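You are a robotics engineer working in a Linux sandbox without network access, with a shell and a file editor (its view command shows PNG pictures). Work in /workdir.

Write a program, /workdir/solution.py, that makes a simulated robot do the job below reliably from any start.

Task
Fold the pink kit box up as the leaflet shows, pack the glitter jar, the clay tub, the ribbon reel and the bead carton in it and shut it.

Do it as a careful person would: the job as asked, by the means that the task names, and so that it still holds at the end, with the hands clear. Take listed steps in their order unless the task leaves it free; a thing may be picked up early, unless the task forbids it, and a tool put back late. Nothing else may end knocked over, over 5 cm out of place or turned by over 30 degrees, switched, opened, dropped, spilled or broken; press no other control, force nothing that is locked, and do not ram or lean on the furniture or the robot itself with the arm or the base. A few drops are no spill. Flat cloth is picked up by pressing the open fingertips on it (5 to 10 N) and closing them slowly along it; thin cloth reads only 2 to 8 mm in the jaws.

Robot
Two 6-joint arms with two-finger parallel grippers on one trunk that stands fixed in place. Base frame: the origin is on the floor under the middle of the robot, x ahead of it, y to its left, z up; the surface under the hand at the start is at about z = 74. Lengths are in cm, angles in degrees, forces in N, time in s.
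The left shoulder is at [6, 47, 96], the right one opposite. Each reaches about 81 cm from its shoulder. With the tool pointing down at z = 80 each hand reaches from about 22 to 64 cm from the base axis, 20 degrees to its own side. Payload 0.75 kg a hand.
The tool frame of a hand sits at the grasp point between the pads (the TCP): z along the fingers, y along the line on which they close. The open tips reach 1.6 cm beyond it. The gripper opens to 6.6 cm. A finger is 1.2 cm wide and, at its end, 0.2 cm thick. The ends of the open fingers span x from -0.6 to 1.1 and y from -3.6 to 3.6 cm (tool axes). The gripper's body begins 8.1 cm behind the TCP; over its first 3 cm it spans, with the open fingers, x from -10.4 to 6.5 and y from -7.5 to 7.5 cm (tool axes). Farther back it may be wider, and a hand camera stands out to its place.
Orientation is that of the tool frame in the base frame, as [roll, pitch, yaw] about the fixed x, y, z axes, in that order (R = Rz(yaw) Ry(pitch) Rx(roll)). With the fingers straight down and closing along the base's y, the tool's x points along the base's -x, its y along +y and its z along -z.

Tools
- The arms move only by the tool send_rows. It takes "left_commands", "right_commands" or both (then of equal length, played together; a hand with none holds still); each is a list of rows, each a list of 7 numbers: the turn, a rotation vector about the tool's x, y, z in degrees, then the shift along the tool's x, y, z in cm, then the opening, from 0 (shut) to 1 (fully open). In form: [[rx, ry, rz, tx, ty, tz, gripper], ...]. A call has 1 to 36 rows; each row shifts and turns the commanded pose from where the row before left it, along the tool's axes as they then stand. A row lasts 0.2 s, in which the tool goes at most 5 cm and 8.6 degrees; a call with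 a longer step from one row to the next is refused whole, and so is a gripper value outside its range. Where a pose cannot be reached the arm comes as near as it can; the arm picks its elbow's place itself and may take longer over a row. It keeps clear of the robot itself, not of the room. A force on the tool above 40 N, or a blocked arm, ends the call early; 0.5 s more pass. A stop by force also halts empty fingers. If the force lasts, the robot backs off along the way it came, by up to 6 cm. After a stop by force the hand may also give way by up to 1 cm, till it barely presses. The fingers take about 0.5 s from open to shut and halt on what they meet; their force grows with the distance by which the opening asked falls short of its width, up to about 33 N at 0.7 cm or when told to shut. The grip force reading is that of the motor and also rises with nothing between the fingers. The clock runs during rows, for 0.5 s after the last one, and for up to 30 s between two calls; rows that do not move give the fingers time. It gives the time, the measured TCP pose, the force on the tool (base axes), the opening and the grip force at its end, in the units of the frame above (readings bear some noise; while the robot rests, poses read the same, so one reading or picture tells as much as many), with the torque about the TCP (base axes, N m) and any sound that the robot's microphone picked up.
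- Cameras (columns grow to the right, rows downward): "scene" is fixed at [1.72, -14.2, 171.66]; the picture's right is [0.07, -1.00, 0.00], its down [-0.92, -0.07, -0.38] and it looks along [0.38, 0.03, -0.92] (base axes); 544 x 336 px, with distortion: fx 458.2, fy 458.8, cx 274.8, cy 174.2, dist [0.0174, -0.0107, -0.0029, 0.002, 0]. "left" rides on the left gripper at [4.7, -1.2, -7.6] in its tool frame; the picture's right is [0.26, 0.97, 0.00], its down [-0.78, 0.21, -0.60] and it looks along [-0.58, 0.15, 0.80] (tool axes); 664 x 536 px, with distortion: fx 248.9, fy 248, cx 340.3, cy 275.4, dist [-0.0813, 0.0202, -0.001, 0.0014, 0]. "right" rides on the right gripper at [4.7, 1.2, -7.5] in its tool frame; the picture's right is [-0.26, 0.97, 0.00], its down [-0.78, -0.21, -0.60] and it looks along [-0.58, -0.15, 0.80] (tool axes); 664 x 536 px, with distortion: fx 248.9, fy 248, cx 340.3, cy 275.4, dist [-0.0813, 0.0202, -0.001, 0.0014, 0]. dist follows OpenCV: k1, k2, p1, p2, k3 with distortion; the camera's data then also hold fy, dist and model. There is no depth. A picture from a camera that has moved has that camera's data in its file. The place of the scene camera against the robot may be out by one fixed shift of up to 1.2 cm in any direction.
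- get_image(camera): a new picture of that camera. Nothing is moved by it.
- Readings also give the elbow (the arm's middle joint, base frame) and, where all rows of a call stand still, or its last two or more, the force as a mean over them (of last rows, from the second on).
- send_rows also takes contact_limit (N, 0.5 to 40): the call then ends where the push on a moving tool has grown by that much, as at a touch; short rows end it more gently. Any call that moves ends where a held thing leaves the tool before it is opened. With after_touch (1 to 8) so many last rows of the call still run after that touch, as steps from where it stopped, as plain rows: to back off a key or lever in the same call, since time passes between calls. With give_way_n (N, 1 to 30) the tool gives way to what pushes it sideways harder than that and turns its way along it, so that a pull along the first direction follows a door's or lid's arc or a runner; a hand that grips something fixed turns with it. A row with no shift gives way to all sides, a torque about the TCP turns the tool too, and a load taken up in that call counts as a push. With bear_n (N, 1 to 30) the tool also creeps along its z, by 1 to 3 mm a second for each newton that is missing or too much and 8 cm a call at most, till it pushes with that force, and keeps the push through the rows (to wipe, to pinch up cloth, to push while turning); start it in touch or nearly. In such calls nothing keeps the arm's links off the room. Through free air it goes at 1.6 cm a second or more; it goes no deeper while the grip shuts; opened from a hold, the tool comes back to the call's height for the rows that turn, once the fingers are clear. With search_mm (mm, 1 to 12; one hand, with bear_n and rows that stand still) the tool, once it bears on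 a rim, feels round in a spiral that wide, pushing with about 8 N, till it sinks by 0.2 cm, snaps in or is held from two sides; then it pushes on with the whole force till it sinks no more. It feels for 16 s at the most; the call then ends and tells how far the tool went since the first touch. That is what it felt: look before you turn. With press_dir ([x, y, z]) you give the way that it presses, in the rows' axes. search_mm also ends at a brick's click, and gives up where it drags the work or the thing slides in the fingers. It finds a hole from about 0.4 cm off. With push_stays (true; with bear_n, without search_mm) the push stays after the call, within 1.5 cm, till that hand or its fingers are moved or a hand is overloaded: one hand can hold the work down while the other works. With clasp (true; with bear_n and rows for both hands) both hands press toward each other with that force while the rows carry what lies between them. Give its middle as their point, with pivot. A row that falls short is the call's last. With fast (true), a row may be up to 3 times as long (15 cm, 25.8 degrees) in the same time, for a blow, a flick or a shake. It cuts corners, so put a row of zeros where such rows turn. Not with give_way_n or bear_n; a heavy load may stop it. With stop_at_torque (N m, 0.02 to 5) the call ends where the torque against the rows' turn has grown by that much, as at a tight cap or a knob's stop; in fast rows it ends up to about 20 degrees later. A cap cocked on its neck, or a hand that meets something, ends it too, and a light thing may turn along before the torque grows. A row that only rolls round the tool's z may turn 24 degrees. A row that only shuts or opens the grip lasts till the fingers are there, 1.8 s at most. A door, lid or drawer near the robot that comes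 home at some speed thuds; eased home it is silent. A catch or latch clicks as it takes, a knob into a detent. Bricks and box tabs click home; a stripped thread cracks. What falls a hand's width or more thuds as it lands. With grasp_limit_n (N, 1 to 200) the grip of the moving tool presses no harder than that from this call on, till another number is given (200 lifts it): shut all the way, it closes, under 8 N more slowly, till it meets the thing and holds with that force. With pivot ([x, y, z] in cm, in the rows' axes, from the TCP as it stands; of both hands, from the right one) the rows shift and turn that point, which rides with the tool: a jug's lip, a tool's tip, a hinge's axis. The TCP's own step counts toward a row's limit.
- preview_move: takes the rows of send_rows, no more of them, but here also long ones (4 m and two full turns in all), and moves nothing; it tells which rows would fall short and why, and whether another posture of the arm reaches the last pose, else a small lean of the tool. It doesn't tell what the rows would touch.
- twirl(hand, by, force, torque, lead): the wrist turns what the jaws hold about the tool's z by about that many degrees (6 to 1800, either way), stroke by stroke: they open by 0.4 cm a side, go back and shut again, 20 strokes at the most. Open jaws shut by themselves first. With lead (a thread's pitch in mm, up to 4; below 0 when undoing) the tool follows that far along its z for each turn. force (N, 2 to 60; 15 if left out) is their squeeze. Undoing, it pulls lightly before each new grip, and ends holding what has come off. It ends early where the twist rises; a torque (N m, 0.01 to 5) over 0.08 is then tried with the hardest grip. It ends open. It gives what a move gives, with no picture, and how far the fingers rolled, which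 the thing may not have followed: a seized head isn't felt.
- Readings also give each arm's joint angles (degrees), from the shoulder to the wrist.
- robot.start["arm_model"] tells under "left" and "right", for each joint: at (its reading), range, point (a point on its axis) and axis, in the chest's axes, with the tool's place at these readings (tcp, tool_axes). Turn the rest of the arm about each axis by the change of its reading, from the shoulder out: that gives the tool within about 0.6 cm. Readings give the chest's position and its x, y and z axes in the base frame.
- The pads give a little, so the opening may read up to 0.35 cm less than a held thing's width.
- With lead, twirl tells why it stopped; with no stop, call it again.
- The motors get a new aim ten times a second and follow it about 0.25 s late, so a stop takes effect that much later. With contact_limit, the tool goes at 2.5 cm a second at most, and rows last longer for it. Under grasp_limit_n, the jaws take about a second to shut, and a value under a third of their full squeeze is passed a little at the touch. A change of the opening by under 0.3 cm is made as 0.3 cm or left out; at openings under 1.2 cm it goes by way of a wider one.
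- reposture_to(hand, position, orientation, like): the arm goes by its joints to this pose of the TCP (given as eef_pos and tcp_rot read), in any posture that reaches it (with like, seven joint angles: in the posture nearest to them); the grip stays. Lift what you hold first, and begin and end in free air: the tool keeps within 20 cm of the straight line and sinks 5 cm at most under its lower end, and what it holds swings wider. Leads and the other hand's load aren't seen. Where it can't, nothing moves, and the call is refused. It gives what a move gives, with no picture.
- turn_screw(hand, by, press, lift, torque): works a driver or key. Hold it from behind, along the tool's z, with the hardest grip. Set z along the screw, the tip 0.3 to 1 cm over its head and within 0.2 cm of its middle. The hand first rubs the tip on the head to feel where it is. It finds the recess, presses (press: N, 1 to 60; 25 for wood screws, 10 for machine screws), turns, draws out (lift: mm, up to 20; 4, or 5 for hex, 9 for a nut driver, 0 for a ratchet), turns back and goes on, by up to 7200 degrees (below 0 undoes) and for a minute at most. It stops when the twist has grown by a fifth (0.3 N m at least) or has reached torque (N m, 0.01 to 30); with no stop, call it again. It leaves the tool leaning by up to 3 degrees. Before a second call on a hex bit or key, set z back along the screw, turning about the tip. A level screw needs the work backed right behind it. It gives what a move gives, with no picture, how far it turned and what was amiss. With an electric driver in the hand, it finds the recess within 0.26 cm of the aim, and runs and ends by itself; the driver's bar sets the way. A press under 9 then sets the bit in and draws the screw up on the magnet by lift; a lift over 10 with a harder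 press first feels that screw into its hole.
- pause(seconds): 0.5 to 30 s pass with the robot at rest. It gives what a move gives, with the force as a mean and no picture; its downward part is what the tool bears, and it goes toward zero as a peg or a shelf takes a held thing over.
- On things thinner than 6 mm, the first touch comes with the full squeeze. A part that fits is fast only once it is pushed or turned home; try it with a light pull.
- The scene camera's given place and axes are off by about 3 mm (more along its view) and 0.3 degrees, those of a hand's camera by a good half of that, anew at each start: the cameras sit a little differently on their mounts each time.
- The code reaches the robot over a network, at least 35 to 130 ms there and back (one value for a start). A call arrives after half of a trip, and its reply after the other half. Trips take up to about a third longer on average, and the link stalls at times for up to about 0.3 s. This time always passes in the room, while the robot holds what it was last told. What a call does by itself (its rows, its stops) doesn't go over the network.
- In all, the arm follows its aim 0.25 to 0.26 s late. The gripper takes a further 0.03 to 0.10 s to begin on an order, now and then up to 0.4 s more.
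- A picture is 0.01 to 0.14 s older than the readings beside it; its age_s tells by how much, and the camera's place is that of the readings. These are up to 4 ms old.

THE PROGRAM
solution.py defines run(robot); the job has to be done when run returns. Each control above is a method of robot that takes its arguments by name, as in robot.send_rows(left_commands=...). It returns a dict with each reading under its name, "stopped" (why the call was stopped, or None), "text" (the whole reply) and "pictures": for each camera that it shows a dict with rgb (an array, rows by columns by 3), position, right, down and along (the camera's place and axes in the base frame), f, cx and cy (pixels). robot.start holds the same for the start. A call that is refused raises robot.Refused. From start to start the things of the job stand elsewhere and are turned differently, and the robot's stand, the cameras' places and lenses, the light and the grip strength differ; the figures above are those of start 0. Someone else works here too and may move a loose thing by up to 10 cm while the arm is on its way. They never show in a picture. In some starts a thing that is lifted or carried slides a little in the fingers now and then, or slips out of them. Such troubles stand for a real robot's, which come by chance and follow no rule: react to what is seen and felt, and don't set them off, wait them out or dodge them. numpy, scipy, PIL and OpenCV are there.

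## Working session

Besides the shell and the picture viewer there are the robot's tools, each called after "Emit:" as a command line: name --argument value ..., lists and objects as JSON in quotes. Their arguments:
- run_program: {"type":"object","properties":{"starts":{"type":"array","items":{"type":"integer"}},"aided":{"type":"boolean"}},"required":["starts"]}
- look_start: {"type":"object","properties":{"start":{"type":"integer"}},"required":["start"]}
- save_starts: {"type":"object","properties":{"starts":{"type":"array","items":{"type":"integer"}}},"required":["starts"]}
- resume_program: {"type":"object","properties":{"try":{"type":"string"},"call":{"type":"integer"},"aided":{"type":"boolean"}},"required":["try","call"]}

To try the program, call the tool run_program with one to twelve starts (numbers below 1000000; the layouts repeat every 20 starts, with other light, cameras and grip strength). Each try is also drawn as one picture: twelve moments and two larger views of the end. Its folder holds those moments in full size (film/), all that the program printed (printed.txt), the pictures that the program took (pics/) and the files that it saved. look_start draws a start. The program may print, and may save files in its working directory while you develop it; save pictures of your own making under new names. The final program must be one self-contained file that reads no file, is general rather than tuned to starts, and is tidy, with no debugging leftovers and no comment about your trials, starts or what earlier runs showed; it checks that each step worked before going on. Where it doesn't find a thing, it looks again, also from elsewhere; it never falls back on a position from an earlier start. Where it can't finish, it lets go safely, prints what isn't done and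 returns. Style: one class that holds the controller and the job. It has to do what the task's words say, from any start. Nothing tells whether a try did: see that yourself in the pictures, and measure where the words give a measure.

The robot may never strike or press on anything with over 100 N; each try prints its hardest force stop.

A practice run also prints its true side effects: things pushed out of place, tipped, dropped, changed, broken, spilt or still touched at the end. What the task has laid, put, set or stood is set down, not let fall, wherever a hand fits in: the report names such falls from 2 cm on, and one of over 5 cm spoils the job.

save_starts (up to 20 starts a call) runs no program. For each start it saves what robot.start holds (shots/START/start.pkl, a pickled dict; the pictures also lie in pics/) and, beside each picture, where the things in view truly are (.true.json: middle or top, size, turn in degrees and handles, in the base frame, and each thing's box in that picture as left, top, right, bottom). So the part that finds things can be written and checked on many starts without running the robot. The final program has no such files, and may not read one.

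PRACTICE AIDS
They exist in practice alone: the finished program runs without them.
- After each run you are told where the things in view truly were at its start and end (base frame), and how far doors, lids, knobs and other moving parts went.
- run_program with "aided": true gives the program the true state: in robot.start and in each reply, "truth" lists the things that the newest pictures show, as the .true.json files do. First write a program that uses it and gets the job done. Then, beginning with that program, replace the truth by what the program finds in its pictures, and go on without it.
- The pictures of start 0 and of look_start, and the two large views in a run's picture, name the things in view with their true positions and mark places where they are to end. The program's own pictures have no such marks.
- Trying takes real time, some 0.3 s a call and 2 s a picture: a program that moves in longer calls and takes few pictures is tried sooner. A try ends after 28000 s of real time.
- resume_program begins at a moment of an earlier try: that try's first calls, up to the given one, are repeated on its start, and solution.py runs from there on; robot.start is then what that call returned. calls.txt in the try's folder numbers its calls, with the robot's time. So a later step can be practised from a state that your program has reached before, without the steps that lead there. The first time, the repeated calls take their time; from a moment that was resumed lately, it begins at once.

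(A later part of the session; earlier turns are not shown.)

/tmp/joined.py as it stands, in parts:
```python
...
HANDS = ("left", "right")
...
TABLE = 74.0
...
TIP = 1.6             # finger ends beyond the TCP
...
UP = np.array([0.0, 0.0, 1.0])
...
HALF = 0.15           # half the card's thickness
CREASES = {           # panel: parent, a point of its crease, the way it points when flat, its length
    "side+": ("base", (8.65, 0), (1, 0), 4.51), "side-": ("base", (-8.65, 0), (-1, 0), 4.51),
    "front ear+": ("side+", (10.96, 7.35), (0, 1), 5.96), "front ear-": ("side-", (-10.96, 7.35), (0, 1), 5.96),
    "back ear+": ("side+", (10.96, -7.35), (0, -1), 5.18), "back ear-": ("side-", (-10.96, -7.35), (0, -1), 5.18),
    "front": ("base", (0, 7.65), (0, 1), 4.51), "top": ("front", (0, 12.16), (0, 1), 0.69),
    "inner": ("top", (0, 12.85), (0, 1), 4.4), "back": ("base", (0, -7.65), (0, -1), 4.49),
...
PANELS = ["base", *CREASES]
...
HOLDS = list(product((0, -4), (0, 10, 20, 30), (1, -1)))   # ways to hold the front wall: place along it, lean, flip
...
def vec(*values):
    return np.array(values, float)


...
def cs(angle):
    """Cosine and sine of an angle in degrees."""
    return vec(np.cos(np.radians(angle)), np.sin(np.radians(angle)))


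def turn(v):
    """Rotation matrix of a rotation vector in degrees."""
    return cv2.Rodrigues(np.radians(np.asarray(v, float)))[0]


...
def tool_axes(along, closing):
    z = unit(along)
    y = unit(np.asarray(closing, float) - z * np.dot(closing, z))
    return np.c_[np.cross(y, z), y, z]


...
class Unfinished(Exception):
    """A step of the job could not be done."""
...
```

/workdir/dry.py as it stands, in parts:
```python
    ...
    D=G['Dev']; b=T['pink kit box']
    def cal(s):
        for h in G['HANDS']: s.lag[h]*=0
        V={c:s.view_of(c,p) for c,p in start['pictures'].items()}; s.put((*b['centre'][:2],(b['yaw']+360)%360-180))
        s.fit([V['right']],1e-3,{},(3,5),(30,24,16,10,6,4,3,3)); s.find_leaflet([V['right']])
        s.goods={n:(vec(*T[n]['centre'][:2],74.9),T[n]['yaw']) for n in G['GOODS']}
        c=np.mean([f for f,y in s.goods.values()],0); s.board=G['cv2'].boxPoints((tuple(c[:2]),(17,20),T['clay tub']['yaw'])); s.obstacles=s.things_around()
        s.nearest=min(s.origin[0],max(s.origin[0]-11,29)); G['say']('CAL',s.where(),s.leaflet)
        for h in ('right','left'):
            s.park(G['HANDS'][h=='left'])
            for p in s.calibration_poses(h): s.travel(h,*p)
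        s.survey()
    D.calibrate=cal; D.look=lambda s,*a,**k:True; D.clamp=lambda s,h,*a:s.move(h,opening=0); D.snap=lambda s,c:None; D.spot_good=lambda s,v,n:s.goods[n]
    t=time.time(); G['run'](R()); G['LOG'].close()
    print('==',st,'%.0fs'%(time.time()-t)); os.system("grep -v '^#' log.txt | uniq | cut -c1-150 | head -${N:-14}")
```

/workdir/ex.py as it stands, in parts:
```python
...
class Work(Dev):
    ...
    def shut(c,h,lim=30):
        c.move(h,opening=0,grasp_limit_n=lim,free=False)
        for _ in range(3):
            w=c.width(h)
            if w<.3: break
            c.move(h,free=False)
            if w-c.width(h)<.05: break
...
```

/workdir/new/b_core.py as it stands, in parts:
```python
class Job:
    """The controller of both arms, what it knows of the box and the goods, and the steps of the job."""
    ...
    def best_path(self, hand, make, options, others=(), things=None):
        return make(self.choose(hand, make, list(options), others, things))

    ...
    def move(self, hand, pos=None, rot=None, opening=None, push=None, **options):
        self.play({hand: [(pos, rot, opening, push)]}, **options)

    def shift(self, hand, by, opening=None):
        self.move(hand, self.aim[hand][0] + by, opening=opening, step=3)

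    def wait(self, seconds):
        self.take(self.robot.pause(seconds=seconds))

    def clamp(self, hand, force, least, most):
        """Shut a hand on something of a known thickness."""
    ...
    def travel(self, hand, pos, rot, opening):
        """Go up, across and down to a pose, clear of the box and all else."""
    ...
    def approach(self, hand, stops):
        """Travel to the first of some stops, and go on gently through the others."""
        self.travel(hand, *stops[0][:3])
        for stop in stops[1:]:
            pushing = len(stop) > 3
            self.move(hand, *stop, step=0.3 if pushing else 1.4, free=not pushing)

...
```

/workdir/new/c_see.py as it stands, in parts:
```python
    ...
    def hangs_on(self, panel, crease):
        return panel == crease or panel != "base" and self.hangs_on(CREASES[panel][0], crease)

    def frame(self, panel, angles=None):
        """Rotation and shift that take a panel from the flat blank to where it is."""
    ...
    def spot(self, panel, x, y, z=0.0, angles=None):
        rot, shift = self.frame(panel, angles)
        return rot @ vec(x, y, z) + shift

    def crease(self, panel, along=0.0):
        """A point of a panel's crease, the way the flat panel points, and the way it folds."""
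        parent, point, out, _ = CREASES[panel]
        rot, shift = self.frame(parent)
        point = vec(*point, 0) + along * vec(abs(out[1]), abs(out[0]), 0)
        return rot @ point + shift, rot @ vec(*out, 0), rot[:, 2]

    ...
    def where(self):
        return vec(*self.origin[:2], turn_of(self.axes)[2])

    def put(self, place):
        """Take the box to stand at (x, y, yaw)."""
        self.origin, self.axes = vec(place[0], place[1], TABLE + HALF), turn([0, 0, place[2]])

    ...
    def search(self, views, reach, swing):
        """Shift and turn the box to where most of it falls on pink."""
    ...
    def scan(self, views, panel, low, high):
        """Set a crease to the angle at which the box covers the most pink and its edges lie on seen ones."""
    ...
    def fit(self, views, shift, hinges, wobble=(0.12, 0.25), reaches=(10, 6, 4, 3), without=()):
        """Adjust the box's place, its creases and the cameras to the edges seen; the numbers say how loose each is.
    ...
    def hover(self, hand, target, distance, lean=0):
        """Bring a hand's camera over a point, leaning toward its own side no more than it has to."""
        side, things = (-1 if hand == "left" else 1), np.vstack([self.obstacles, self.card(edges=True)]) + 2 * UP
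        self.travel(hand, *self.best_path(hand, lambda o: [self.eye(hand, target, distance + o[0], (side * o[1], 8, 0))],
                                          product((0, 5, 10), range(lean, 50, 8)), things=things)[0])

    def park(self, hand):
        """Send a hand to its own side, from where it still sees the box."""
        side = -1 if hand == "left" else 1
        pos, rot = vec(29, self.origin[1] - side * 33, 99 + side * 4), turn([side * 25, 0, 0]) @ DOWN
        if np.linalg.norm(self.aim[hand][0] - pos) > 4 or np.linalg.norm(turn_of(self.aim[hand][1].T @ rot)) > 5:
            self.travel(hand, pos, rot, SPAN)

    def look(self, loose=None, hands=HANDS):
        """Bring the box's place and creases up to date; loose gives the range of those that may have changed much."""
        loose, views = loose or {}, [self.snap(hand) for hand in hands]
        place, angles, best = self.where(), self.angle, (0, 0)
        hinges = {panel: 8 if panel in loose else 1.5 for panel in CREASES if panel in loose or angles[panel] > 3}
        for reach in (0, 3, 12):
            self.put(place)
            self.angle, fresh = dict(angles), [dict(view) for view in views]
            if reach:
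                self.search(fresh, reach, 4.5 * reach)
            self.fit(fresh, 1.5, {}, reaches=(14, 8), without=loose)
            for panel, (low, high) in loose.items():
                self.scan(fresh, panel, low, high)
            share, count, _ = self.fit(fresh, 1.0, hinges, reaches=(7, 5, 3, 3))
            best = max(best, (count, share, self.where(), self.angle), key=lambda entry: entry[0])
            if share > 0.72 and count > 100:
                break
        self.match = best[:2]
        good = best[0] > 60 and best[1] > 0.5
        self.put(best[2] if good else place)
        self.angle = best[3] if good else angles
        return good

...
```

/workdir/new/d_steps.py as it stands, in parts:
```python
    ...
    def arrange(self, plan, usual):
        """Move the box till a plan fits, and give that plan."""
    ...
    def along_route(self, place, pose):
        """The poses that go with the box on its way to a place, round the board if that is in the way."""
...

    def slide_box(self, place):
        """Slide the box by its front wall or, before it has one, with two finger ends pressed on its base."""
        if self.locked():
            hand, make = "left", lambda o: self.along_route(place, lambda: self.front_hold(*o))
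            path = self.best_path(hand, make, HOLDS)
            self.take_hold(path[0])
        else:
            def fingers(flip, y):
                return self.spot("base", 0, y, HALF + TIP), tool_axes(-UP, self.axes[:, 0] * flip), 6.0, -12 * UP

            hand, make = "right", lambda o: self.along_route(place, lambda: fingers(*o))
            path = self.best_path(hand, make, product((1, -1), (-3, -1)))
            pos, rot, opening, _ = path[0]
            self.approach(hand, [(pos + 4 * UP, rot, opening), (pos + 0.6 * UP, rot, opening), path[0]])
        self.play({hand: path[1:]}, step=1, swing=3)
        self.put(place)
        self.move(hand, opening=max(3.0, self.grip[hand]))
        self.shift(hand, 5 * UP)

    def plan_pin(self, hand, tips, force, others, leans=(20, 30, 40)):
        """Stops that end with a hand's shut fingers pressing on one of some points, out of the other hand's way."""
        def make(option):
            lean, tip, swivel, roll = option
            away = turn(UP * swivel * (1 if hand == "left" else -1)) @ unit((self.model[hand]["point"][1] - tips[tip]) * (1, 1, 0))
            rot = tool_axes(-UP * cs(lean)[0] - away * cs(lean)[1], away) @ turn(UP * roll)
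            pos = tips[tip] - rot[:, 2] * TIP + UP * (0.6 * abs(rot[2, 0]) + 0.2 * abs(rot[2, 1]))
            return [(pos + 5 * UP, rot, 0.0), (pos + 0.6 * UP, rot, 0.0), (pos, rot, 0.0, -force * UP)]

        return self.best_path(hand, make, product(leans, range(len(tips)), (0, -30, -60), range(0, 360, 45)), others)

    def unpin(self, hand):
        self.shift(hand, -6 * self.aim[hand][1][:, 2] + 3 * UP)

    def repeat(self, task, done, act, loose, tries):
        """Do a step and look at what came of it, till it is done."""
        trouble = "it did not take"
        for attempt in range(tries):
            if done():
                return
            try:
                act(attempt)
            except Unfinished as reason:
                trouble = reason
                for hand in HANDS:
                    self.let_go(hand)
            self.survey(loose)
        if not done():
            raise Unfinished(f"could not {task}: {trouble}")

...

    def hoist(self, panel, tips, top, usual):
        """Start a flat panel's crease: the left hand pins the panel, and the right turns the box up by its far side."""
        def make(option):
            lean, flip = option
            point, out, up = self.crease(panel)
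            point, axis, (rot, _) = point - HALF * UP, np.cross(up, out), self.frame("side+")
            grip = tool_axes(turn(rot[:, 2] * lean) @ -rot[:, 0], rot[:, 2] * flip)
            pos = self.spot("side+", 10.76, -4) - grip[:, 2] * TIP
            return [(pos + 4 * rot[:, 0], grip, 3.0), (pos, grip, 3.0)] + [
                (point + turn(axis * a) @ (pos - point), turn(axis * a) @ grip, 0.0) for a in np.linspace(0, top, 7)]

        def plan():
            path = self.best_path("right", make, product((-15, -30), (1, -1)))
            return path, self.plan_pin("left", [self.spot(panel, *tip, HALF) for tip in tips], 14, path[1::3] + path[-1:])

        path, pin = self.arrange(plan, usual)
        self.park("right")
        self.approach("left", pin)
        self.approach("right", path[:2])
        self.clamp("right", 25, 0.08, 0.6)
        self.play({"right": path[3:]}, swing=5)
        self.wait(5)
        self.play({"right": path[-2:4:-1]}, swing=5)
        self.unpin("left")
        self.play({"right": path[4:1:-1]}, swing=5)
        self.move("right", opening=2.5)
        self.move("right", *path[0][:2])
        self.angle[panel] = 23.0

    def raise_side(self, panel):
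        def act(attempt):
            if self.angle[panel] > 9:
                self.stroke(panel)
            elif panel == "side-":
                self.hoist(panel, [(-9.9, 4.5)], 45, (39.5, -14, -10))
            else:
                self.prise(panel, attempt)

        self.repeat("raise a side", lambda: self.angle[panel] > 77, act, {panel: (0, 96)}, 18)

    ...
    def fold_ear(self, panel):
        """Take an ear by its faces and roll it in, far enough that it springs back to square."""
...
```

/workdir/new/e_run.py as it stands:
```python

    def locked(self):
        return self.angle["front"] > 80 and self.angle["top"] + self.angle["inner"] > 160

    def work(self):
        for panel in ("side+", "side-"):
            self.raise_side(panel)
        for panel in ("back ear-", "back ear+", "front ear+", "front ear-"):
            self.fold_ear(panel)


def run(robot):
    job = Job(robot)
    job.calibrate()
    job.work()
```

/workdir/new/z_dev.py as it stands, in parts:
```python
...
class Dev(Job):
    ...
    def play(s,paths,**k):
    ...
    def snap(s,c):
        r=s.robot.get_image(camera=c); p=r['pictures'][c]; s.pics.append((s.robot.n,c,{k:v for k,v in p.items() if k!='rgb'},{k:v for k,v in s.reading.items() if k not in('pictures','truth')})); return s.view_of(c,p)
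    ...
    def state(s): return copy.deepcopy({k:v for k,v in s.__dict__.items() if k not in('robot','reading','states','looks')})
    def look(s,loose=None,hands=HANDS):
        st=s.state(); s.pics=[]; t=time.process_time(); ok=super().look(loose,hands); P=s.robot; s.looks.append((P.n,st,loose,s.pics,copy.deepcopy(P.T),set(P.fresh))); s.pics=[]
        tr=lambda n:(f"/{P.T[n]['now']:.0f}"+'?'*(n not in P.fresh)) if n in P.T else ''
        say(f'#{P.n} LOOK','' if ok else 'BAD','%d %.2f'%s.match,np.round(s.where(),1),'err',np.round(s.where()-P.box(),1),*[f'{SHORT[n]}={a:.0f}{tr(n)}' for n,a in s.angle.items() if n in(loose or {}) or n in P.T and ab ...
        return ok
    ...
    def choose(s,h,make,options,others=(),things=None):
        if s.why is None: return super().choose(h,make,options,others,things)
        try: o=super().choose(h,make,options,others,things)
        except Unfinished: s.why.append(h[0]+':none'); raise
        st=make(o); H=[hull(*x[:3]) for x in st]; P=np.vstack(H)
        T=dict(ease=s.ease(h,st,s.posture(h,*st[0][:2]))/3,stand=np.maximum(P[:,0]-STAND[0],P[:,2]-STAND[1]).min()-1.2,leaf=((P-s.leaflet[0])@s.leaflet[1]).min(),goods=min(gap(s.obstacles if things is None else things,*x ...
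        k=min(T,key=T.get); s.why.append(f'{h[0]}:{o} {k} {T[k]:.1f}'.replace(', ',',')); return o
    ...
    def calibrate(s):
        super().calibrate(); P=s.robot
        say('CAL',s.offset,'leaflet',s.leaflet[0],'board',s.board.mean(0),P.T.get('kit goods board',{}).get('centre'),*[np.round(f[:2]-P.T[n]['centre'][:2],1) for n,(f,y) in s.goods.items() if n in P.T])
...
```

```bash
cd /workdir && python3 - <<'E'
s=open('new/d_steps.py').read()
old=s[s.index('    def slide_box(self, place):'):s.index('    def plan_pin(')]
new='''    def front_hold(self, along, lean, flip):
        """The left hand's pose round the double front wall."""
        _, y, z = self.axes.T
        rot = turn(-y * lean) @ tool_axes(-z, y * flip)
        return self.spot("base", along, 7.32, 1.7) - rot[:, 2] * TIP, rot, 0.0

    def side_hold(self, along, lean, flip):
        """The right hand's pose round the side that was raised first."""
        x, _, z = self.frame("side+")[0].T
        rot = tool_axes(turn(z * lean) @ -x, z * flip)
        return self.spot("side+", 10.76, along) - rot[:, 2] * TIP, rot, 0.0

    def take_hold(self, hand, stop, press=0):
        """Come down over a wall and clamp it."""
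        pos, rot, _ = stop
        self.approach(hand, [(pos + 5 * UP, rot, 3.2), (pos, rot, 3.2)])
        self.clamp(hand, 25, *((0.6, 1.3) if hand == "left" else (0.08, 0.6)))
        if press:
            self.move(hand, push=-press * UP)

    def leave_hold(self, hand):
        self.move(hand, opening=max(3.0, self.grip[hand]))
        self.shift(hand, 5 * UP)

    def slide_box(self, place):
        """Slide the box by one of its walls or, while it has none, with two finger ends pressed on its base."""
        def fingers(flip, y):
            return self.spot("base", 0, y, HALF + TIP), tool_axes(-UP, self.axes[:, 0] * flip), 6.0, -12 * UP

        if self.locked():
            hand, pose, options = "left", self.front_hold, HOLDS
        elif self.angle["side+"] > 55:
            hand, pose, options = "right", self.side_hold, product((0, -3), (0, -15, -30), (1, -1))
        else:
            hand, pose, options = "right", fingers, product((1, -1), (-3, -1))
        path = self.best_path(hand, lambda o: self.along_route(place, lambda: pose(*o)), options)
        self.park(HANDS[hand == "left"])
        if pose is fingers:
            pos, rot, opening, _ = path[0]
            self.approach(hand, [(pos + 4 * UP, rot, opening), (pos + 0.6 * UP, rot, opening), path[0]])
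        else:
            self.take_hold(hand, path[0])
        self.play({hand: path[1:]}, step=1, swing=3)
        self.put(place)
        self.leave_hold(hand)

'''
s=s.replace(old,new)
s=s.replace("def plan_pin(self, hand, tips, force, others, leans=(20, 30, 40)):","def plan_pin(self, hand, tips, force, others, leans=(20, 30, 40), things=None):")
s=s.replace("range(0, 360, 45)), others)","range(0, 360, 45)), others, things)")
old=s[s.index('    def hoist(self'):s.index('    def raise_side(')]
new='''    def hoist(self, panel, tips, top, usual):
        """Start a flat panel's crease: the left hand pins the panel, and the right turns the box up by its far side."""
        def raised(points, angle):
            pivot, out, up = self.crease(panel)
            spin = turn(np.cross(up, out) * angle)
            return (points - pivot + HALF * UP) @ spin.T + pivot - HALF * UP, spin

        def make(option):
            pos, rot, _ = self.side_hold(-4, *option)
            return [(point, spin @ rot, 0.0) for point, spin in (raised(pos, angle) for angle in np.linspace(0, top, 7))]

        def plan():
            path = self.best_path("right", make, product((-15, -30), (1, -1)))
            card, _ = raised(self.card([other for other in PANELS if not self.hangs_on(other, panel)]), top)
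            things = np.vstack([self.obstacles, card[card[:, 2] > TABLE + 2.5]])
            return path, self.plan_pin("left", [self.spot(panel, *tip, HALF) for tip in tips], 13, path[::3], things=things)

        path, pin = self.arrange(plan, usual)
        self.park("right")
        self.approach("left", pin)
        self.take_hold("right", path[0])
        self.play({"right": path[1:]}, swing=5)
        self.wait(5)
        self.play({"right": path[-2:2:-1]}, swing=5)
        self.unpin("left")
        self.play({"right": path[2::-1]}, swing=5)
        self.leave_hold("right")
        self.angle[panel] = 23.0

'''
s=s.replace(old,new)
s=s.replace("def repeat(self, task, done, act, loose, tries):","def repeat(self, task, done, act, loose, tries, guesses=()):")
s=s.replace("self.survey(loose)\n        if not done","self.survey(loose, guesses)\n        if not done")
s+='''
    def locked(self):
        return self.angle["front"] > 80 and self.angle["top"] + self.angle["inner"] > 160

    def roll_path(self, tilt, flip):
        """The left hand's way as its inner finger sweeps the front wall up, and the inner wall over the ears and down."""
        x, y, z = self.axes.T
        first, bent = self.angle["front"], self.angle["top"] + self.angle["inner"]

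        def at(tip, lean, width, push=(0, 0)):
            rot = turn(-x * lean) @ turn(-y * tilt) @ tool_axes(-z, y * flip)
            pos = self.origin + y * tip[0] + z * (tip[1] + 0.6 * cs(tilt)[1]) + rot @ vec(0, flip * width / 2, -TIP)
            return pos, rot, width, y * push[0] + z * push[1]

        def behind(wall, out=0.2, up=0.0, force=2):
            edge = (self.spot("inner", 0, 17.25, -HALF, {"front": wall}) - self.origin) @ self.axes
            return at((edge[1] + out, max(0.8, edge[2] - 2) + up), 25, 1.5, force * cs(wall + 90))

        def on(wall, bend, lean, width=None, push=(0, 0), up=0.0):
            corner = vec(7.65, 0) + 4.51 * cs(wall)
            tip = corner + 0.69 * cs(90 + min(bend, np.interp(bend, [90, 170], [65, 90]))) + 2.8 * cs(bend + 90) + HALF * cs(bend)
            width = width or (corner[0] + HALF - tip[0]) / cs(lean)[0] + np.interp(bend, [105, 150], [0.4, 0])
            return at(tip + (0.2 * (bend < 90), up), lean, width, push)

        if bent < 45:
            rise = [behind(first, 1.5, 6, 0), behind(first, 1.5, 0, 0)] + [behind(wall) for wall in np.linspace(first, 90, 8)]
            rise += [on(92, bend, 25 - bend / 3, 1.5 + bend / 30, -5 * cs(bend)) for bend in range(15, 76, 15)] + [on(86, 68, 0, 4)]
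        else:
            corner = vec(7.65, 0) + 4.51 * cs(first)
            rise = [at(corner + (-3.2, up), 25, 5.0) for up in (6, 1.4)] + [on(86, min(bent, 100) - 10, 25, up=0.2)]
        return rise, [on(np.interp(bend, [135, 180], [85, 90]), bend, 0, None, (np.interp(bend, [120, 150], [4, 0]), -5 * cs(bend)[1]))
                      for bend in range(90, 181, 15)]

    def roll_front(self):
        """With the base pinned, roll the front wall over the ears, squeeze it and press its tabs home."""
        def plan():
            option = self.choose("left", lambda o: sum(self.roll_path(*o), []), list(product((0, 10, 20, 30), (1, -1))))
            rise, descent = self.roll_path(*option)
            tips = [self.spot("base", 0, y, HALF) for y in (-2, -4, -6)]
            return rise, descent, self.plan_pin("right", tips, 10, rise[-3::2] + descent[::3], things=self.standing())

        rise, descent, pin = self.arrange(plan, (31, -14, 0))
        self.park("left")
        self.approach("right", pin)
        self.approach("left", [stop[:3] for stop in rise[:2]])
        self.play({"left": rise[2:] + descent}, step=1, swing=4)
        self.clamp("left", 12, 0.6, 1.3)
        self.move("left", descent[-1][0] - 0.4 * UP, push=-15 * UP, step=0.1)
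        self.wait(3)
        self.leave_hold("left")
        self.unpin("right")

    def standing(self):
        """Points on the board, the goods and those parts of the box that stand up."""
        card = np.vstack([self.card(), self.card(edges=True)])
        return np.vstack([self.obstacles, card[card[:, 2] > TABLE + 2.5]])

    def raise_front(self):
        def act(_):
            if self.angle["front"] > 14:
                self.roll_front()
            else:
                self.hoist("front", [(0, 9.3), (-4, 9.3)], 50, (31, -14, 0))

        self.repeat("lock the front wall", self.locked, act, {"front": (0, 96), "top": (0, 96), "inner": (0, 102)}, 8,
                    [dict(front=89, top=82, inner=98), dict(front=52, top=52, inner=60), dict(front=45, top=0, inner=0)])

    # ---------------------------------------------------------------- the lid, its wings and its flap

    def lid_grip(self, panel, x, y, flip, opening, angles, slant=0, out=0):
        """The right hand's pose on the faces of a part of the lid, from the lid's far end."""
        rot, _ = self.frame(panel, angles)
        grip = tool_axes(turn(rot[:, 2] * slant) @ rot[:, 1], rot[:, 2] * flip)
        return self.spot(panel, x, y, 0, angles) - grip[:, 2] * (TIP + out), grip, opening

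    def bend_lid(self, make, options, usual, seconds, back):
        """While the left hand holds the box, clamp a part of the lid, bend it, keep it bent, ease it back and leave it."""
        def plan():
            hold = self.best_path("left", lambda o: [self.front_hold(*o)], HOLDS)
            return hold[0], self.choose("right", make, options, hold)

        hold, option = self.arrange(plan, usual)
        path = make(option)
        self.take_hold("left", hold, 12)
        self.approach("right", path[:2])
        self.clamp("right", 30, 0.08, 0.6)
        self.play({"right": path[3:]})
        self.wait(seconds)
        self.play({"right": back(option)})
        self.leave_hold("left")

    def raise_back(self):
        """Tip the box forward till its lid is off the table, take the lid by its flap and bend the back wall upright."""
        def tipped(angle, pose):
            place, edge = self.where(), self.spot("base", 0, 7.8, -HALF)
            self.axes = self.axes @ turn([-angle, 0, 0])
            self.origin = edge + self.axes @ vec(0, -7.8, HALF)
            result = pose()
            self.put(place)
            return result

        def flap(flip, wall, opening, out=0):
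            return self.lid_grip("flap", 0, -27.3, flip, opening, dict(back=wall, lid=min(12, 0.4 * wall) * (opening == 0)), out=out)

        def make(flip):
            first = self.angle["back"] - 2
            return [tipped(18, lambda: flap(flip, first, 5.0, out)) for out in (4.7, 0)] + [
                tipped(18 - 3 * k, lambda: flap(flip, first + (30 - first) * k / 6, 0.0)) for k in range(1, 7)] + [
                flap(flip, wall, 0.0) for wall in range(40, 91, 10)]

        def plan():
            holds = self.best_path("left", lambda o: [tipped(angle, lambda: self.front_hold(*o)) for angle in range(0, 19, 3)], HOLDS)
            return holds, self.choose("right", make, (1, -1), holds[:1])

        def act(_):
            holds, flip = self.arrange(plan, (35, -8, 0))
            path = make(flip)
            self.park("right")
            self.take_hold("left", holds[0])
            self.travel("right", path[0][0] + 2 * UP, *path[0][1:])
            self.play({"left": holds[1:]}, step=1, swing=3)
            self.play({"right": path[:2]}, free=True)
            self.clamp("right", 30, 0.08, 0.6)
            for hold, stop in zip(holds[-2::-1], path[2:8]):
                self.play({"left": [hold], "right": [stop]}, step=3, swing=8)
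            self.move("left", push=-12 * UP)
            self.play({"right": path[8:]}, swing=6)
            self.wait(10)
            self.play({"right": path[-2:8:-1]})
            self.play({"right": [flap(flip, 46, 4.0), flap(flip, 46, 4.0, 5)]})
            self.leave_hold("left")
            self.angle["back"] = 42.0

        self.repeat("raise the back wall", lambda: self.angle["back"] > 30, act, {"back": (0, 60), "lid": (0, 24)}, 4)

    def fold_wing(self, panel):
        sign = 1 if panel[-1] == "+" else -1

        def at(option, angle, opening, out=0):
            return self.lid_grip(panel, sign * 10.8, -23.2, option[1], opening, {panel: angle}, sign * option[0], out)

        def make(option):
            first = self.angle[panel]
            return [at(option, first, 5.0, 4), at(option, first, 5.0)] + [at(option, angle, 0.0) for angle in np.linspace(first, 157, 9)]

        def act(_):
            self.bend_lid(make, list(product((33,), (1, -1))), (35, -6, -26 * sign), 6,
                          lambda o: [at(o, angle, 0.0) for angle in (130, 110, 90)] + [at(o, 90, 1.6), at(o, 90, 1.6, 5)])
            self.angle[panel] = 87.0

        self.repeat("fold a wing in", lambda: self.angle[panel] > 80, act, {panel: (0, 102), "back": (24, 60)}, 5)

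    def fold_flap(self):
        """The flap is left well short of square, so that it presses on the front wall and keeps the lid shut."""
        def at(flip, angle, wall, opening, out=0):
            return self.lid_grip("flap", 0, -27.8, flip, opening, dict(flap=angle, back=wall), out=out)

        def make(flip):
            first, wall = self.angle["flap"], self.angle["back"]
            return [at(flip, first, wall, 5.0, 4.7), at(flip, first, wall, 5.0)] + [
                at(flip, first + s * (105 - first), wall + min(1, 1.3 * s) * (22 - wall), 0.0) for s in np.linspace(0, 1, 9)]

        def back(flip):
            wall = self.angle["back"]
            return [at(flip, 89, 30, 0.0), at(flip, 74, 38, 0.0), at(flip, 60, wall, 0.0), at(flip, 60, wall, 2.5), at(flip, 60, wall, 2.5, 4.7)]

        def act(_):
            self.bend_lid(make, (1, -1), (35, -6, 0), 5, back)
            self.angle["flap"] = 58.0

        self.repeat("fold the flap", lambda: self.angle["flap"] > 46, act, {"flap": (0, 90), "back": (24, 60)}, 4)
'''
open('new/d_steps.py','w').write(s)
s=open('new/c_see.py').read()
old=s[s.index('    def look(self'):]
new='''    def look(self, loose=None, guesses=(), hands=HANDS):
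        """Bring the box's place and creases up to date.

        loose gives the ranges of the creases that may have changed much, guesses some other angles that they may have come to.
        """
        loose, views = loose or {}, [self.snap(hand) for hand in hands]
        place, angles, best = self.where(), self.angle, (0, 0)
        hinges = {panel: 8 if panel in loose else 1.5 for panel in CREASES if panel in loose or angles[panel] > 3}
        for reach in (0, 3, 12):
            for guess in ({}, *guesses):
                self.put(place)
                self.angle, fresh = {**angles, **guess}, [dict(view) for view in views]
                if reach:
                    self.search(fresh, reach, 4.5 * reach)
                self.fit(fresh, 1.5, {}, reaches=(14, 8), without=loose)
                for panel, (low, high) in loose.items():
                    self.scan(fresh, panel, low, high)
                share, count, _ = self.fit(fresh, 1.0, hinges, reaches=(7, 5, 3, 3))
                best = max(best, (count, share, self.where(), self.angle), key=lambda entry: entry[0] * entry[1])
            if best[0] > 100 and best[1] > 0.7:
                break
        self.match = best[:2]
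        good = best[0] > 60 and best[1] > 0.5
        self.put(best[2] if good else place)
        self.angle = best[3] if good else angles
        return good

    def survey(self, loose=None, guesses=()):
        """Look at the box from above with the right hand, and from elsewhere if that does not tell."""
        self.park("left")
        middle = self.card().mean(0)
        for by, distance, lean in ((0, 28, 0), (0, 38, 16), (8, 38, 0), (-8, 38, 0)):
            self.hover("right", middle + (by, 0, 0), distance, lean)
            if self.look(loose, guesses):
                return
        raise Unfinished("the box could not be made out")
'''
s=s.replace(old,new)
open('new/c_see.py','w').write(s)
s=open('new/z_dev.py').read()
s=s.replace("def look(s,loose=None,hands=HANDS):","def look(s,loose=None,guesses=(),hands=HANDS):").replace("super().look(loose,hands)","super().look(loose,guesses,hands)").replace("(P.n,st,loose,s.pics","(P.n,st,(loose,guesses,hands),s.pics")
s=s.replace("'t=%.0f'%s.reading['clock'])","'t=%.0f'%s.reading['clock'],'cpu %.0f'%(time.process_time()-t))")
open('new/z_dev.py','w').write(s)
open('new/e_run.py','w').write('''
    def work(self):
        for panel in ("side+", "side-"):
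            self.raise_side(panel)
        for panel in ("back ear-", "back ear+", "front ear+", "front ear-"):
            self.fold_ear(panel)
        self.raise_front()
        self.raise_back()
        for panel in ("wing+", "wing-"):
            self.fold_wing(panel)
        self.fold_flap()


def run(robot):
    job = Job(robot)
    job.calibrate()
    job.work()
''')
s=open('dry.py').read()
s=s.replace("D.look=lambda s,*a,**k:True;","D.look=look;")
s=s.replace("    def cal(s):","""    def look(s,loose=None,guesses=(),*a):
        if guesses and getattr(s,'rolled',0): s.angle.update(guesses[0]); s.rolled=0
        return True
    rf=D.roll_front
    def roll(s): rf(s); s.rolled=1
    D.roll_front=roll
    def cal(s):""")
s=s.replace("head -${N:-14}","tail -${N:-14}")
open('dry.py','w').write(s)
E
./mk && (timeout 500 python3 dry.py 0 > /tmp/dry_a.txt 2>&1 &) ; timeout 500 python3 dry.py 4 12; sleep 15; cat /tmp/dry_a.txt
```

```text
CAL [ 35.5 -13.9   0. ] (array([ 56. , -13.9,  74. ]), array([-0.91, -0.03,  0.41]))
PLACE hoist [ 39.5 -14.  -12. ] clear 1.5 r:(-15,1) ease 3.0 l:(20,0,0,45) goods 1.9 0s
PLACE fold_ear [ 33.5 -14.  -12. ] clear 1.8 r:(-1,0) ease 2.3 l:(20,0,-30,0) all 1.7 0s
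PLACE roll_front [ 32.  -15.5   0. ] clear 1.8 l:(30,1) goods 1.2 r:(30,1,-60,225) goods 0.9 35s
PLACE bend_lid [35.  -6.5 24. ] clear 1.7 l:(0,0,1) goods 4.7 r:(33,1) ease 3.4 0s
DONE
CAL [ 32.2 -11.7 -30. ] (array([ 57.2, -11.7,  74. ]), array([-0.91,  0.05,  0.41]))
PLACE stroke [ 39.5 -14.  -12. ] clear 2.1 r:1 stand 1.8 0s
PLACE fold_ear [ 33.5 -14.  -12. ] clear 1.8 r:(-1,0) ease 2.3 l:(20,0,-30,0) all 1.7 0s
PLACE roll_front [ 30.5 -15.5  -6. ] clear 1.3 l:(10,1) ease 1.1 r:(20,2,-30,270) goods 1.0 6s
PLACE bend_lid [ 38.   -6.5 -24. ] clear 0.2 l:(0,0,1) ease 2.2 r:(33,1) ease 1.5 0s
PLACE bend_lid [35.  -6.5 24. ] clear 2.1 l:(0,0,1) goods 4.7 r:(33,1) ease 3.4 0s
DONE
== 4 47s
== 12 17s
CAL [ 42.1 -18.5  10. ] (array([ 62.1, -18.5,  74. ]), array([-0.91, -0.  ,  0.41]))
PLACE fold_ear [ 38.  -18.5   0. ] clear 1.0 r:(-1,0) ease 1.9 l:(20,0,-30,90) goods 1.0 2s
PLACE fold_ear [ 35. -20.  -6.] clear 1.6 r:(1,30) stand 1.2 l:(30,0,-30,315) all 1.9 6s
PLACE hoist None clear 1.6 r:(-15,1) ease 3.0 l:(30,0,0,225) all 0.5 0s
PLACE roll_front [ 33.5 -18.5 -30. ] clear 1.8 l:(30,1) goods 0.7 r:(30,1,-30,225) goods 0.9 14s
PLACE raise_back [35.  -9.5  0. ] clear 1.4 l:(0,0,1) goods 1.8 r:1 all 3.3 0s
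PLACE bend_lid [36.5 -8.  18. ] clear 0.0 l:(0,0,1) goods 1.5 r:(33,1) ease 2.8 0s
DONE
== 0 36s
```

Emit:
run_program --starts '[4,12,0]' --aided true

```text
start 4: the program ran to its end; ended at 945 s after 413 calls; force stops 0; side effects: none; picture: runs/044_start4/film.png
truly, at the start (base frame, cm): pink kit box middle [35.5, -13.9, 74.1], turned -180.0 degrees; glitter jar middle [39.1, 19.3, 76.5], turned -94.0 degrees; pink kit box inside top [35.5, -14.1, 74.3], turned -180.0 degrees; clay tub middle [38.5, 11.3, 76.4], turned -94.0 degrees; ribbon reel middle [29.1, 20.0, 75.9], turned -94.0 degrees; bead carton middle [28.5, 12.1, 76.0], turned -94.0 degrees; kit goods board middle [33.8, 15.7, 74.4], turned -94.0 degrees; pink kit box right side middle [24.6, -14.0, 74.1], turned to 0.0 degrees (shut 90.0, open 0.0); pink kit box right front ear middle [24.5, -3.8, 74.1], turned to -0.0 degrees (shut 90.0, open 0.0); pink kit box front wall middle [35.4, -4.0, 74.1], turned to -0.0 degrees (shut 90.0, open 0.0); pink kit box inner wall middle [35.4, 1.2, 74.1], turned to 0.0 degrees (shut 90.0, open 0.0); pink kit box wall top middle [35.4, -1.4, 74.1], turned to -0.0 degrees (shut 90.0, open 0.0); pink kit box right back ear middle [24.6, -23.8, 74.1], turned to 0.0 degrees (shut 90.0, open 0.0); pink kit box back wall middle [35.5, -23.8, 74.1], turned to -0.0 degrees (shut 90.0, open 0.0); pink kit box left side middle [46.4, -13.8, 74.1], turned to 0.0 degrees (shut 90.0, open 0.0); pink kit box left front ear middle [46.3, -3.6, 74.1], turned to -0.0 degrees (shut 90.0, open 0.0)
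truly, at the end (base frame, cm): pink kit box middle [33.3, -16.5, 74.2], turned -177.0 degrees; glitter jar middle [39.1, 19.3, 76.5], turned -94.0 degrees; pink kit box inside top [33.3, -16.7, 74.3], turned -177.0 degrees; clay tub middle [38.5, 11.3, 76.4], turned -94.0 degrees; ribbon reel middle [29.1, 20.0, 75.9], turned -94.0 degrees; bead carton middle [28.5, 12.1, 76.0], turned -94.0 degrees; pink kit box left back ear middle [40.2, -23.5, 76.8], turned to 87.3 degrees (shut 90.0, open 0.0); pink kit box right back ear middle [27.1, -24.4, 76.9], turned to 86.4 degrees (shut 90.0, open 0.0); pink kit box left side middle [42.3, -16.0, 76.4], turned to 79.8 degrees (shut 90.0, open 0.0); kit goods board middle [33.8, 15.7, 74.4], turned -94.0 degrees; pink kit box back wall middle [33.8, -26.4, 74.2], turned to 0.0 degrees (shut 90.0, open 0.0); pink kit box left front ear middle [39.1, -8.6, 76.9], turned to 86.3 degrees (shut 90.0, open 0.0); pink kit box right side middle [24.1, -17.0, 76.4], turned to 77.5 degrees (shut 90.0, open 0.0); pink kit box inner wall middle [32.6, -5.5, 78.4], turned to 1.6 degrees (shut 90.0, open 0.0); pink kit box right front ear middle [26.5, -9.3, 77.0], turned to 85.5 degrees (shut 90.0, open 0.0); pink kit box lid middle [34.4, -35.8, 74.2], turned to -0.0 degrees (shut 90.0, open 0.0)
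truly, parts that move: pink kit box right side turns from 90 (shut) to 0 (open) degrees: 0 at the start, 0 to 134.1 on the way, 77.5 at the end; pink kit box right front ear turns from 90 (shut) to 0 (open) degrees: -0 at the start, -0 to 144.8 on the way, 85.5 at the end; pink kit box front wall turns from 90 (shut) to 0 (open) degrees: -0 at the start, -5.2 to 91.9 on the way, 19 at the end; pink kit box inner wall turns from 90 (shut) to 0 (open) degrees: 0 at the start, -4.8 to 8 on the way, 1.6 at the end; pink kit box wall top turns from 90 (shut) to 0 (open) degrees: -0 at the start, -0.1 to 155.5 on the way, 88.3 at the end; pink kit box right back ear turns from 90 (shut) to 0 (open) degrees: 0 at the start, -1.7 to 147 on the way, 86.4 at the end; pink kit box back wall turns from 90 (shut) to 0 (open) degrees: -0 at the start, -1.2 to 2.8 on the way, 0 at the end; pink kit box left side turns from 90 (shut) to 0 (open) degrees: 0 at the start, 0 to 138.4 on the way, 79.8 at the end

start 12: the program ran to its end; ended at 1077 s after 429 calls; force stops 0; side effects: none; picture: runs/044_start12/film.png
truly, at the start (base frame, cm): pink kit box middle [32.2, -11.7, 74.1], turned 150.0 degrees; glitter jar middle [39.4, 19.9, 76.5], turned -97.0 degrees; pink kit box inside top [32.1, -11.9, 74.3], turned 150.0 degrees; clay tub middle [38.5, 11.9, 76.4], turned -97.0 degrees; ribbon reel middle [29.5, 21.0, 75.9], turned -97.0 degrees; bead carton middle [28.6, 13.1, 76.0], turned -97.0 degrees; pink kit box front wall middle [37.2, -3.1, 74.1], turned to -0.0 degrees (shut 90.0, open 0.0); pink kit box left side middle [41.7, -17.2, 74.1], turned to 0.0 degrees (shut 90.0, open 0.0); pink kit box wall top middle [38.5, -0.9, 74.1],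 turned to -0.0 degrees (shut 90.0, open 0.0); pink kit box right side middle [22.8, -6.2, 74.1], turned to 0.0 degrees (shut 90.0, open 0.0); pink kit box back wall middle [27.2, -20.3, 74.1], turned to -0.0 degrees (shut 90.0, open 0.0); pink kit box inner wall middle [39.8, 1.3, 74.1], turned to 0.0 degrees (shut 90.0, open 0.0); pink kit box left front ear middle [46.8, -8.4, 74.1], turned to -0.0 degrees (shut 90.0, open 0.0); pink kit box right front ear middle [27.9, 2.6, 74.1], turned to -0.0 degrees (shut 90.0, open 0.0); pink kit box left back ear middle [36.7, -25.7, 74.1], turned to 0.0 degrees (shut 90.0, open 0.0); pink kit box right back ear middle [17.8, -14.7, 74.1], turned to 0.0 degrees (shut 90.0, open 0.0)
truly, at the end (base frame, cm): pink kit box middle [32.2, -9.9, 74.2], turned 172.0 degrees; glitter jar middle [39.4, 19.9, 76.5], turned -97.0 degrees; pink kit box inside top [32.2, -10.1, 74.3], turned 172.0 degrees; clay tub middle [38.5, 11.9, 76.4], turned -97.0 degrees; ribbon reel middle [29.5, 21.0, 75.9], turned -97.0 degrees; bead carton middle [28.6, 13.1, 76.0], turned -97.0 degrees; pink kit box left back ear middle [38.1, -17.5, 77.0], turned to 103.5 degrees (shut 90.0, open 0.0); pink kit box right back ear middle [24.2, -16.4, 77.2], turned to 86.0 degrees (shut 90.0, open 0.0); pink kit box back wall middle [30.9, -19.7, 74.2], turned to -0.3 degrees (shut 90.0, open 0.0); kit goods board middle [34.0, 16.5, 74.4], turned -97.0 degrees; pink kit box lid middle [29.7, -29.0, 74.2], turned to 0.3 degrees (shut 90.0, open 0.0); pink kit box left side middle [41.4, -11.1, 76.4], turned to 75.2 degrees (shut 90.0, open 0.0); pink kit box left lid wing middle [39.4, -30.7, 74.2], turned to 0.2 degrees (shut 90.0, open 0.0); pink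 kit box right side middle [22.8, -8.6, 76.3], turned to 68.6 degrees (shut 90.0, open 0.0); pink kit box right lid wing middle [19.9, -28.0, 74.6], turned to 15.5 degrees (shut 90.0, open 0.0); pink kit box left front ear middle [39.6, -4.0, 77.0], turned to 99.5 degrees (shut 90.0, open 0.0)
truly, parts that move: pink kit box front wall turns from 90 (shut) to 0 (open) degrees: -0 at the start, -3.1 to 91.4 on the way, 15.7 at the end; pink kit box left side turns from 90 (shut) to 0 (open) degrees: 0 at the start, 0 to 135.7 on the way, 75.2 at the end; pink kit box wall top turns from 90 (shut) to 0 (open) degrees: -0 at the start, -0 to 157.2 on the way, 152.5 at the end; pink kit box right side turns from 90 (shut) to 0 (open) degrees: 0 at the start, 0 to 137.3 on the way, 68.6 at the end; pink kit box back wall turns from 90 (shut) to 0 (open) degrees: -0 at the start, -7.2 to 6.2 on the way, -0.3 at the end; pink kit box inner wall turns from 90 (shut) to 0 (open) degrees: 0 at the start, -2.4 to 39.6 on the way, 25.8 at the end; pink kit box left front ear turns from 90 (shut) to 0 (open) degrees: -0 at the start, -2.7 to 147.1 on the way, 99.5 at the end; pink kit box right front ear turns from 90 (shut) to 0 (open) degrees: -0 at the start, -6 to 143.4 on the way, 84 at the end

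start 0: the program ran to its end; ended at 1111 s after 473 calls; force stops 0; side effects: none; picture: runs/044_start0/film.png
truly, at the start (base frame, cm): pink kit box middle [42.1, -18.5, 74.1], turned -170.0 degrees; glitter jar middle [41.7, 15.5, 76.5], turned -80.0 degrees; pink kit box inside top [42.1, -18.7, 74.3], turned -170.0 degrees; clay tub middle [43.1, 7.6, 76.4], turned -80.0 degrees; ribbon reel middle [31.8, 13.7, 75.9], turned -80.0 degrees; bead carton middle [33.2, 5.9, 76.0], turned -80.0 degrees; kit goods board middle [37.4, 10.7, 74.4], turned -80.0 degrees; pink kit box right side middle [31.3, -20.5, 74.1], turned to 0.0 degrees (shut 90.0, open 0.0); pink kit box right back ear middle [33.1, -30.2, 74.1], turned to 0.0 degrees (shut 90.0, open 0.0); pink kit box back wall middle [43.8, -28.3, 74.1], turned to -0.0 degrees (shut 90.0, open 0.0); pink kit box right front ear middle [29.6, -10.4, 74.1], turned to -0.0 degrees (shut 90.0, open 0.0); pink kit box front wall middle [40.3, -8.8, 74.1], turned to -0.0 degrees (shut 90.0, open 0.0); pink kit box inner wall middle [39.4, -3.7, 74.1], turned to 0.0 degrees (shut 90.0, open 0.0); pink kit box wall top middle [39.9, -6.2, 74.1], turned to -0.0 degrees (shut 90.0, open 0.0); pink kit box right lid wing middle [35.8, -39.6, 74.1], turned to 0.0 degrees (shut 90.0, open 0.0); pink kit box left side middle [52.8, -16.6, 74.1], turned to 0.0 degrees (shut 90.0, open 0.0)
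truly, at the end (base frame, cm): pink kit box middle [33.5, -15.5, 74.2], turned -172.0 degrees; glitter jar middle [41.7, 15.5, 76.5], turned -80.0 degrees; pink kit box inside top [33.6, -15.7, 74.3], turned -172.0 degrees; clay tub middle [43.1, 7.6, 76.4], turned -80.0 degrees; ribbon reel middle [31.8, 13.7, 75.9], turned -80.0 degrees; bead carton middle [33.2, 5.9, 76.0], turned -80.0 degrees; pink kit box left back ear middle [41.0, -22.0, 76.8], turned to 88.6 degrees (shut 90.0, open 0.0); pink kit box right back ear middle [28.0, -23.8, 76.8], turned to 86.7 degrees (shut 90.0, open 0.0); pink kit box left side middle [42.5, -14.3, 76.4], turned to 79.6 degrees (shut 90.0, open 0.0); pink kit box back wall middle [34.9, -25.4, 74.2], turned to 0.0 degrees (shut 90.0, open 0.0); pink kit box inner wall middle [32.3, -6.4, 80.4], turned to 4.4 degrees (shut 90.0, open 0.0); pink kit box right side middle [24.5, -16.8, 76.4], turned to 78.8 degrees (shut 90.0, open 0.0); kit goods board middle [37.4, 10.7, 74.4], turned -80.0 degrees; pink kit box left front ear middle [38.7, -7.2, 76.9], turned to 85.2 degrees (shut 90.0, open 0.0); pink kit box lid middle [36.1, -34.7, 74.2], turned to -0.0 degrees (shut 90.0, open 0.0); pink kit box wall top middle [32.1, -5.4, 78.1], turned to 58.6 degrees (shut 90.0, open 0.0)
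truly, parts that move: pink kit box right side turns from 90 (shut) to 0 (open) degrees: 0 at the start, 0 to 134.3 on the way, 78.8 at the end; pink kit box right back ear turns from 90 (shut) to 0 (open) degrees: 0 at the start, -1.3 to 147.3 on the way, 86.7 at the end; pink kit box back wall turns from 90 (shut) to 0 (open) degrees: -0 at the start, -1.2 to 4.1 on the way, 0 at the end; pink kit box right front ear turns from 90 (shut) to 0 (open) degrees: -0 at the start, -0.4 to 144 on the way, 84.8 at the end; pink kit box front wall turns from 90 (shut) to 0 (open) degrees: -0 at the start, -4.9 to 97.1 on the way, 52.9 at the end; pink kit box inner wall turns from 90 (shut) to 0 (open) degrees: 0 at the start, -18.4 to 70.2 on the way, 4.4 at the end; pink kit box wall top turns from 90 (shut) to 0 (open) degrees: -0 at the start, -0.1 to 106.1 on the way, 58.6 at the end; pink kit box right lid wing turns from 90 (shut) to 0 (open) degrees: 0 at the start, 0 to 1.4 on the way, 1.3 at the end
```

```bash
cd /workdir; ls runs | tail -3; cat > lg <<'E'
#!/bin/bash
# lg RUN [pattern]: short summary
cd /workdir/runs; for r in $1; do for d in $r*; do echo "== $d"; if [ -n "$2" ]; then grep -E "$2" $d/log.txt | cut -c1-${W:-170}; else python3 /workdir/brief.py $d/log.txt; fi; done; done
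E
cat > brief.py <<'E'
import sys,re
out=[]
for l in open(sys.argv[1]):
    l=l.rstrip()
    if ' LOOK' in l:
        m=re.match(r'#(\d+) LOOK (BAD)? (\d+) (\S+) \[(.*?)\] err \[(.*?)\] ?(.*?) ?t=',l); e=[float(x) for x in m[6].split()]
        x=(' BAD' if m[2] else '')+(f' {m[3]},{m[4]}' if float(m[4])<.7 else '')+(f' err{e}' if max(abs(e[0]),abs(e[1]),abs(e[2])/3)>.5 and abs(e[0])<20 else '')+(' '+m[7] if m[7] else '')
        out.append(f'#{m[1]}{x};')
    elif l.startswith('PLACE'): out.append('P'+re.sub(r'\s+',' ',l[l.index(' ',6):].split('clear')[0]).strip().replace('[ ','[').replace('. ',' '))
    elif l.startswith('TROUBLE'): out.append('\n  !'+l[19:130])
    elif l.startswith(('CAL','!!')): pass
    elif not l.startswith('#'): out.append('\n'+l[:200])
    elif 'heard' in l: out.append(l.split()[0]+' '+l[l.index('heard')+7:].split('|')[0].strip())
print(' '.join(out))
E
./lg "044 045 046"
```

```text
044_start0
044_start12
044_start4
== 044_start0
#37; #52 S+=-0/0; 
  !'the finger did not find the slit') #70 S+=-0/0; #85 S+=18/18; #95 S+=33/34; #105 S+=39/40; #115 S+=64/64; #125 S+=72/72; #135 S+=72/72; #145 S+=79/80; P[40 -17 6.] #156; #175 S-=22/23; #185 S-=34/34; #195 S-=64/64; #205 S-=78/79; P[37 -18.5 -6 ] #215; #234 B-=87/87; #254 B+=89/89; #276 F+=86/85; P[35.5 -20 -12 ] #287; #309 F-=85/85; #328 FW=26/26 WT=1/0? IW=1/0?; P[31 -18.5 -36 ] #338; 
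  !'the left hand missed its hold') #356 FW=53/53 WT=23/35 IW=14/2; 
  !'the left hand missed its hold') #374 FW=50/53 WT=28/50 IW=65/37; 
  !'a move ended early: stopped in row 7 (left hand): the held thing left the tool; the commanded pose is now the  #390 FW=54/53 WT=22/39 IW=52/36; 
  !'a move ended early: stopped in row 9 (left hand): the held thing left the tool; the commanded pose is now the  #406 FW=49/48? WT=29/47 IW=53/36; P[32.5 -14 6 ] #418 WT=31/47 IW=54/36; 
  !'the left hand missed its hold') #437 FW=69/53? WT=52/40 IW=42/36; 
  !'the left hand missed its hold') #455 FW=45/53? WT=27/58 IW=62/2; 
  !'the left hand missed its hold') #473 FW=45/53? WT=37/59 IW=102/4; 
UNFINISHED could not lock the front wall: the left hand missed its hold
== 044_start12
#39; #54 S+=19/18; P[35 -14 0.] #63; #73 S+=36/37; P[35 -14 0.] #82; #92 S+=60/61; #102 S+=79/80; #121 S-=20/22; P[39.5 -14 -12 ] #131; #141 S-=34/36 W-=0/18?; #151 S-=60/60 W-=0/18?; #161 553,0.67 S-=80/80 W-=0/18?; #180 B-=87/86 W-=0/18?; #199 B+=87/87 W-=0/18?; P[33.5 -14 -12 ] #209 W-=0/18?; #229 457,0.61 err[0.7, -0.0, -0.4] F+=87/87 W-=0/18?; #251 F-=86/84 W-=0/18?; #271 508,0.67 FW=17/23? WT=-0/0? IW=16/0? W-=0/18?; P[32 -14 -6.] #281 FW=16/23 IW=15/0? W-=0/18?; 
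  !'the left hand missed its hold') #299 FW=46/50? WT=1/50 IW=60/1 W-=0/16?; 
  !'the left hand missed its hold') #320 FW=15/15? WT=20/72? IW=58/1 W-=0/16?; #339 494,0.68 FW=23/27 WT=19/60? IW=50/1 W-=0/16?; 
  !'the left hand missed its hold') #359 472,0.67 FW=13/18? WT=37/85? IW=58/2 W-=0/16?; 
  !'the right hand missed its hold') #378 422,0.61 FW=10/14? WT=46/93? IW=61/6 W-=0/16; 
  !'the right hand missed its hold') #398 437,0.57 err[0.9, -0.2, -0.6] S+=77/66 FW=8/14? WT=50/94? IW=59/5 W-=0/16; P[30.5 -14 0 ] #410 FW=9/14? WT=49/94? IW=59/5? W-=0/16?; #429 504,0.65 F+=89/100 B+=88/104 FW=13/16? WT=105/152? IW=106/26? W-=0/16; 
UNFINISHED could not lock the front wall: the right hand missed its hold
== 044_start4
#38; #53 S+=19/18; #63 S+=37/36; #73 S+=58/58; #83 S+=81/81; P[39.5 -14 -12 ] #94; #113 S-=20/21; #123 S-=37/38; #133 S-=62/58; #143 S-=78/78; #163 B-=87/87; #182 B+=88/88; P[33.5 -14 -12 ] #192 515,0.68; #213 F+=87/86; #235 F-=86/86; #254 FW=21/26 WT=-5/1? IW=20/0?; P[35 -15.5 -18 ] #264 FW=21/25? WT=-5/1? IW=20/0?; 
  !'the left hand missed its hold') #282 FW=56/50? WT=-1/47 IW=47/2; 
  !'the left hand missed its hold') #301 FW=52/50? WT=2/40 IW=40/-0; #320 FW=28/25 WT=17/60? IW=44/2; 
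  !'the left hand missed its hold') #340 FW=27/25? WT=20/56? IW=39/0; 
  !'the left hand missed its hold') #359 FW=21/19 WT=25/72? IW=51/2; P[32 -14 6.] #371 WT=26/72? IW=52/2?; 
  !'the left hand missed its hold') #393 FW=17/14? WT=-1/75? IW=78/-1; 
  !'the left hand missed its hold') #413 FW=19/19? WT=3/88? IW=94/2; 
UNFINISHED could not lock the front wall: the left hand missed its hold
== 045*
== 046*Traceback (most recent call last):
  File "/workdir/brief.py", line 3, in <module>
    for l in open(sys.argv[1]):
             ~~~~^^^^^^^^^^^^^
FileNotFoundError: [Errno 2] No such file or directory: '045*/log.txt'
Traceback (most recent call last):
  File "/workdir/brief.py", line 3, in <module>
    for l in open(sys.argv[1]):
             ~~~~^^^^^^^^^^^^^
FileNotFoundError: [Errno 2] No such file or directory: '046*/log.txt'
```

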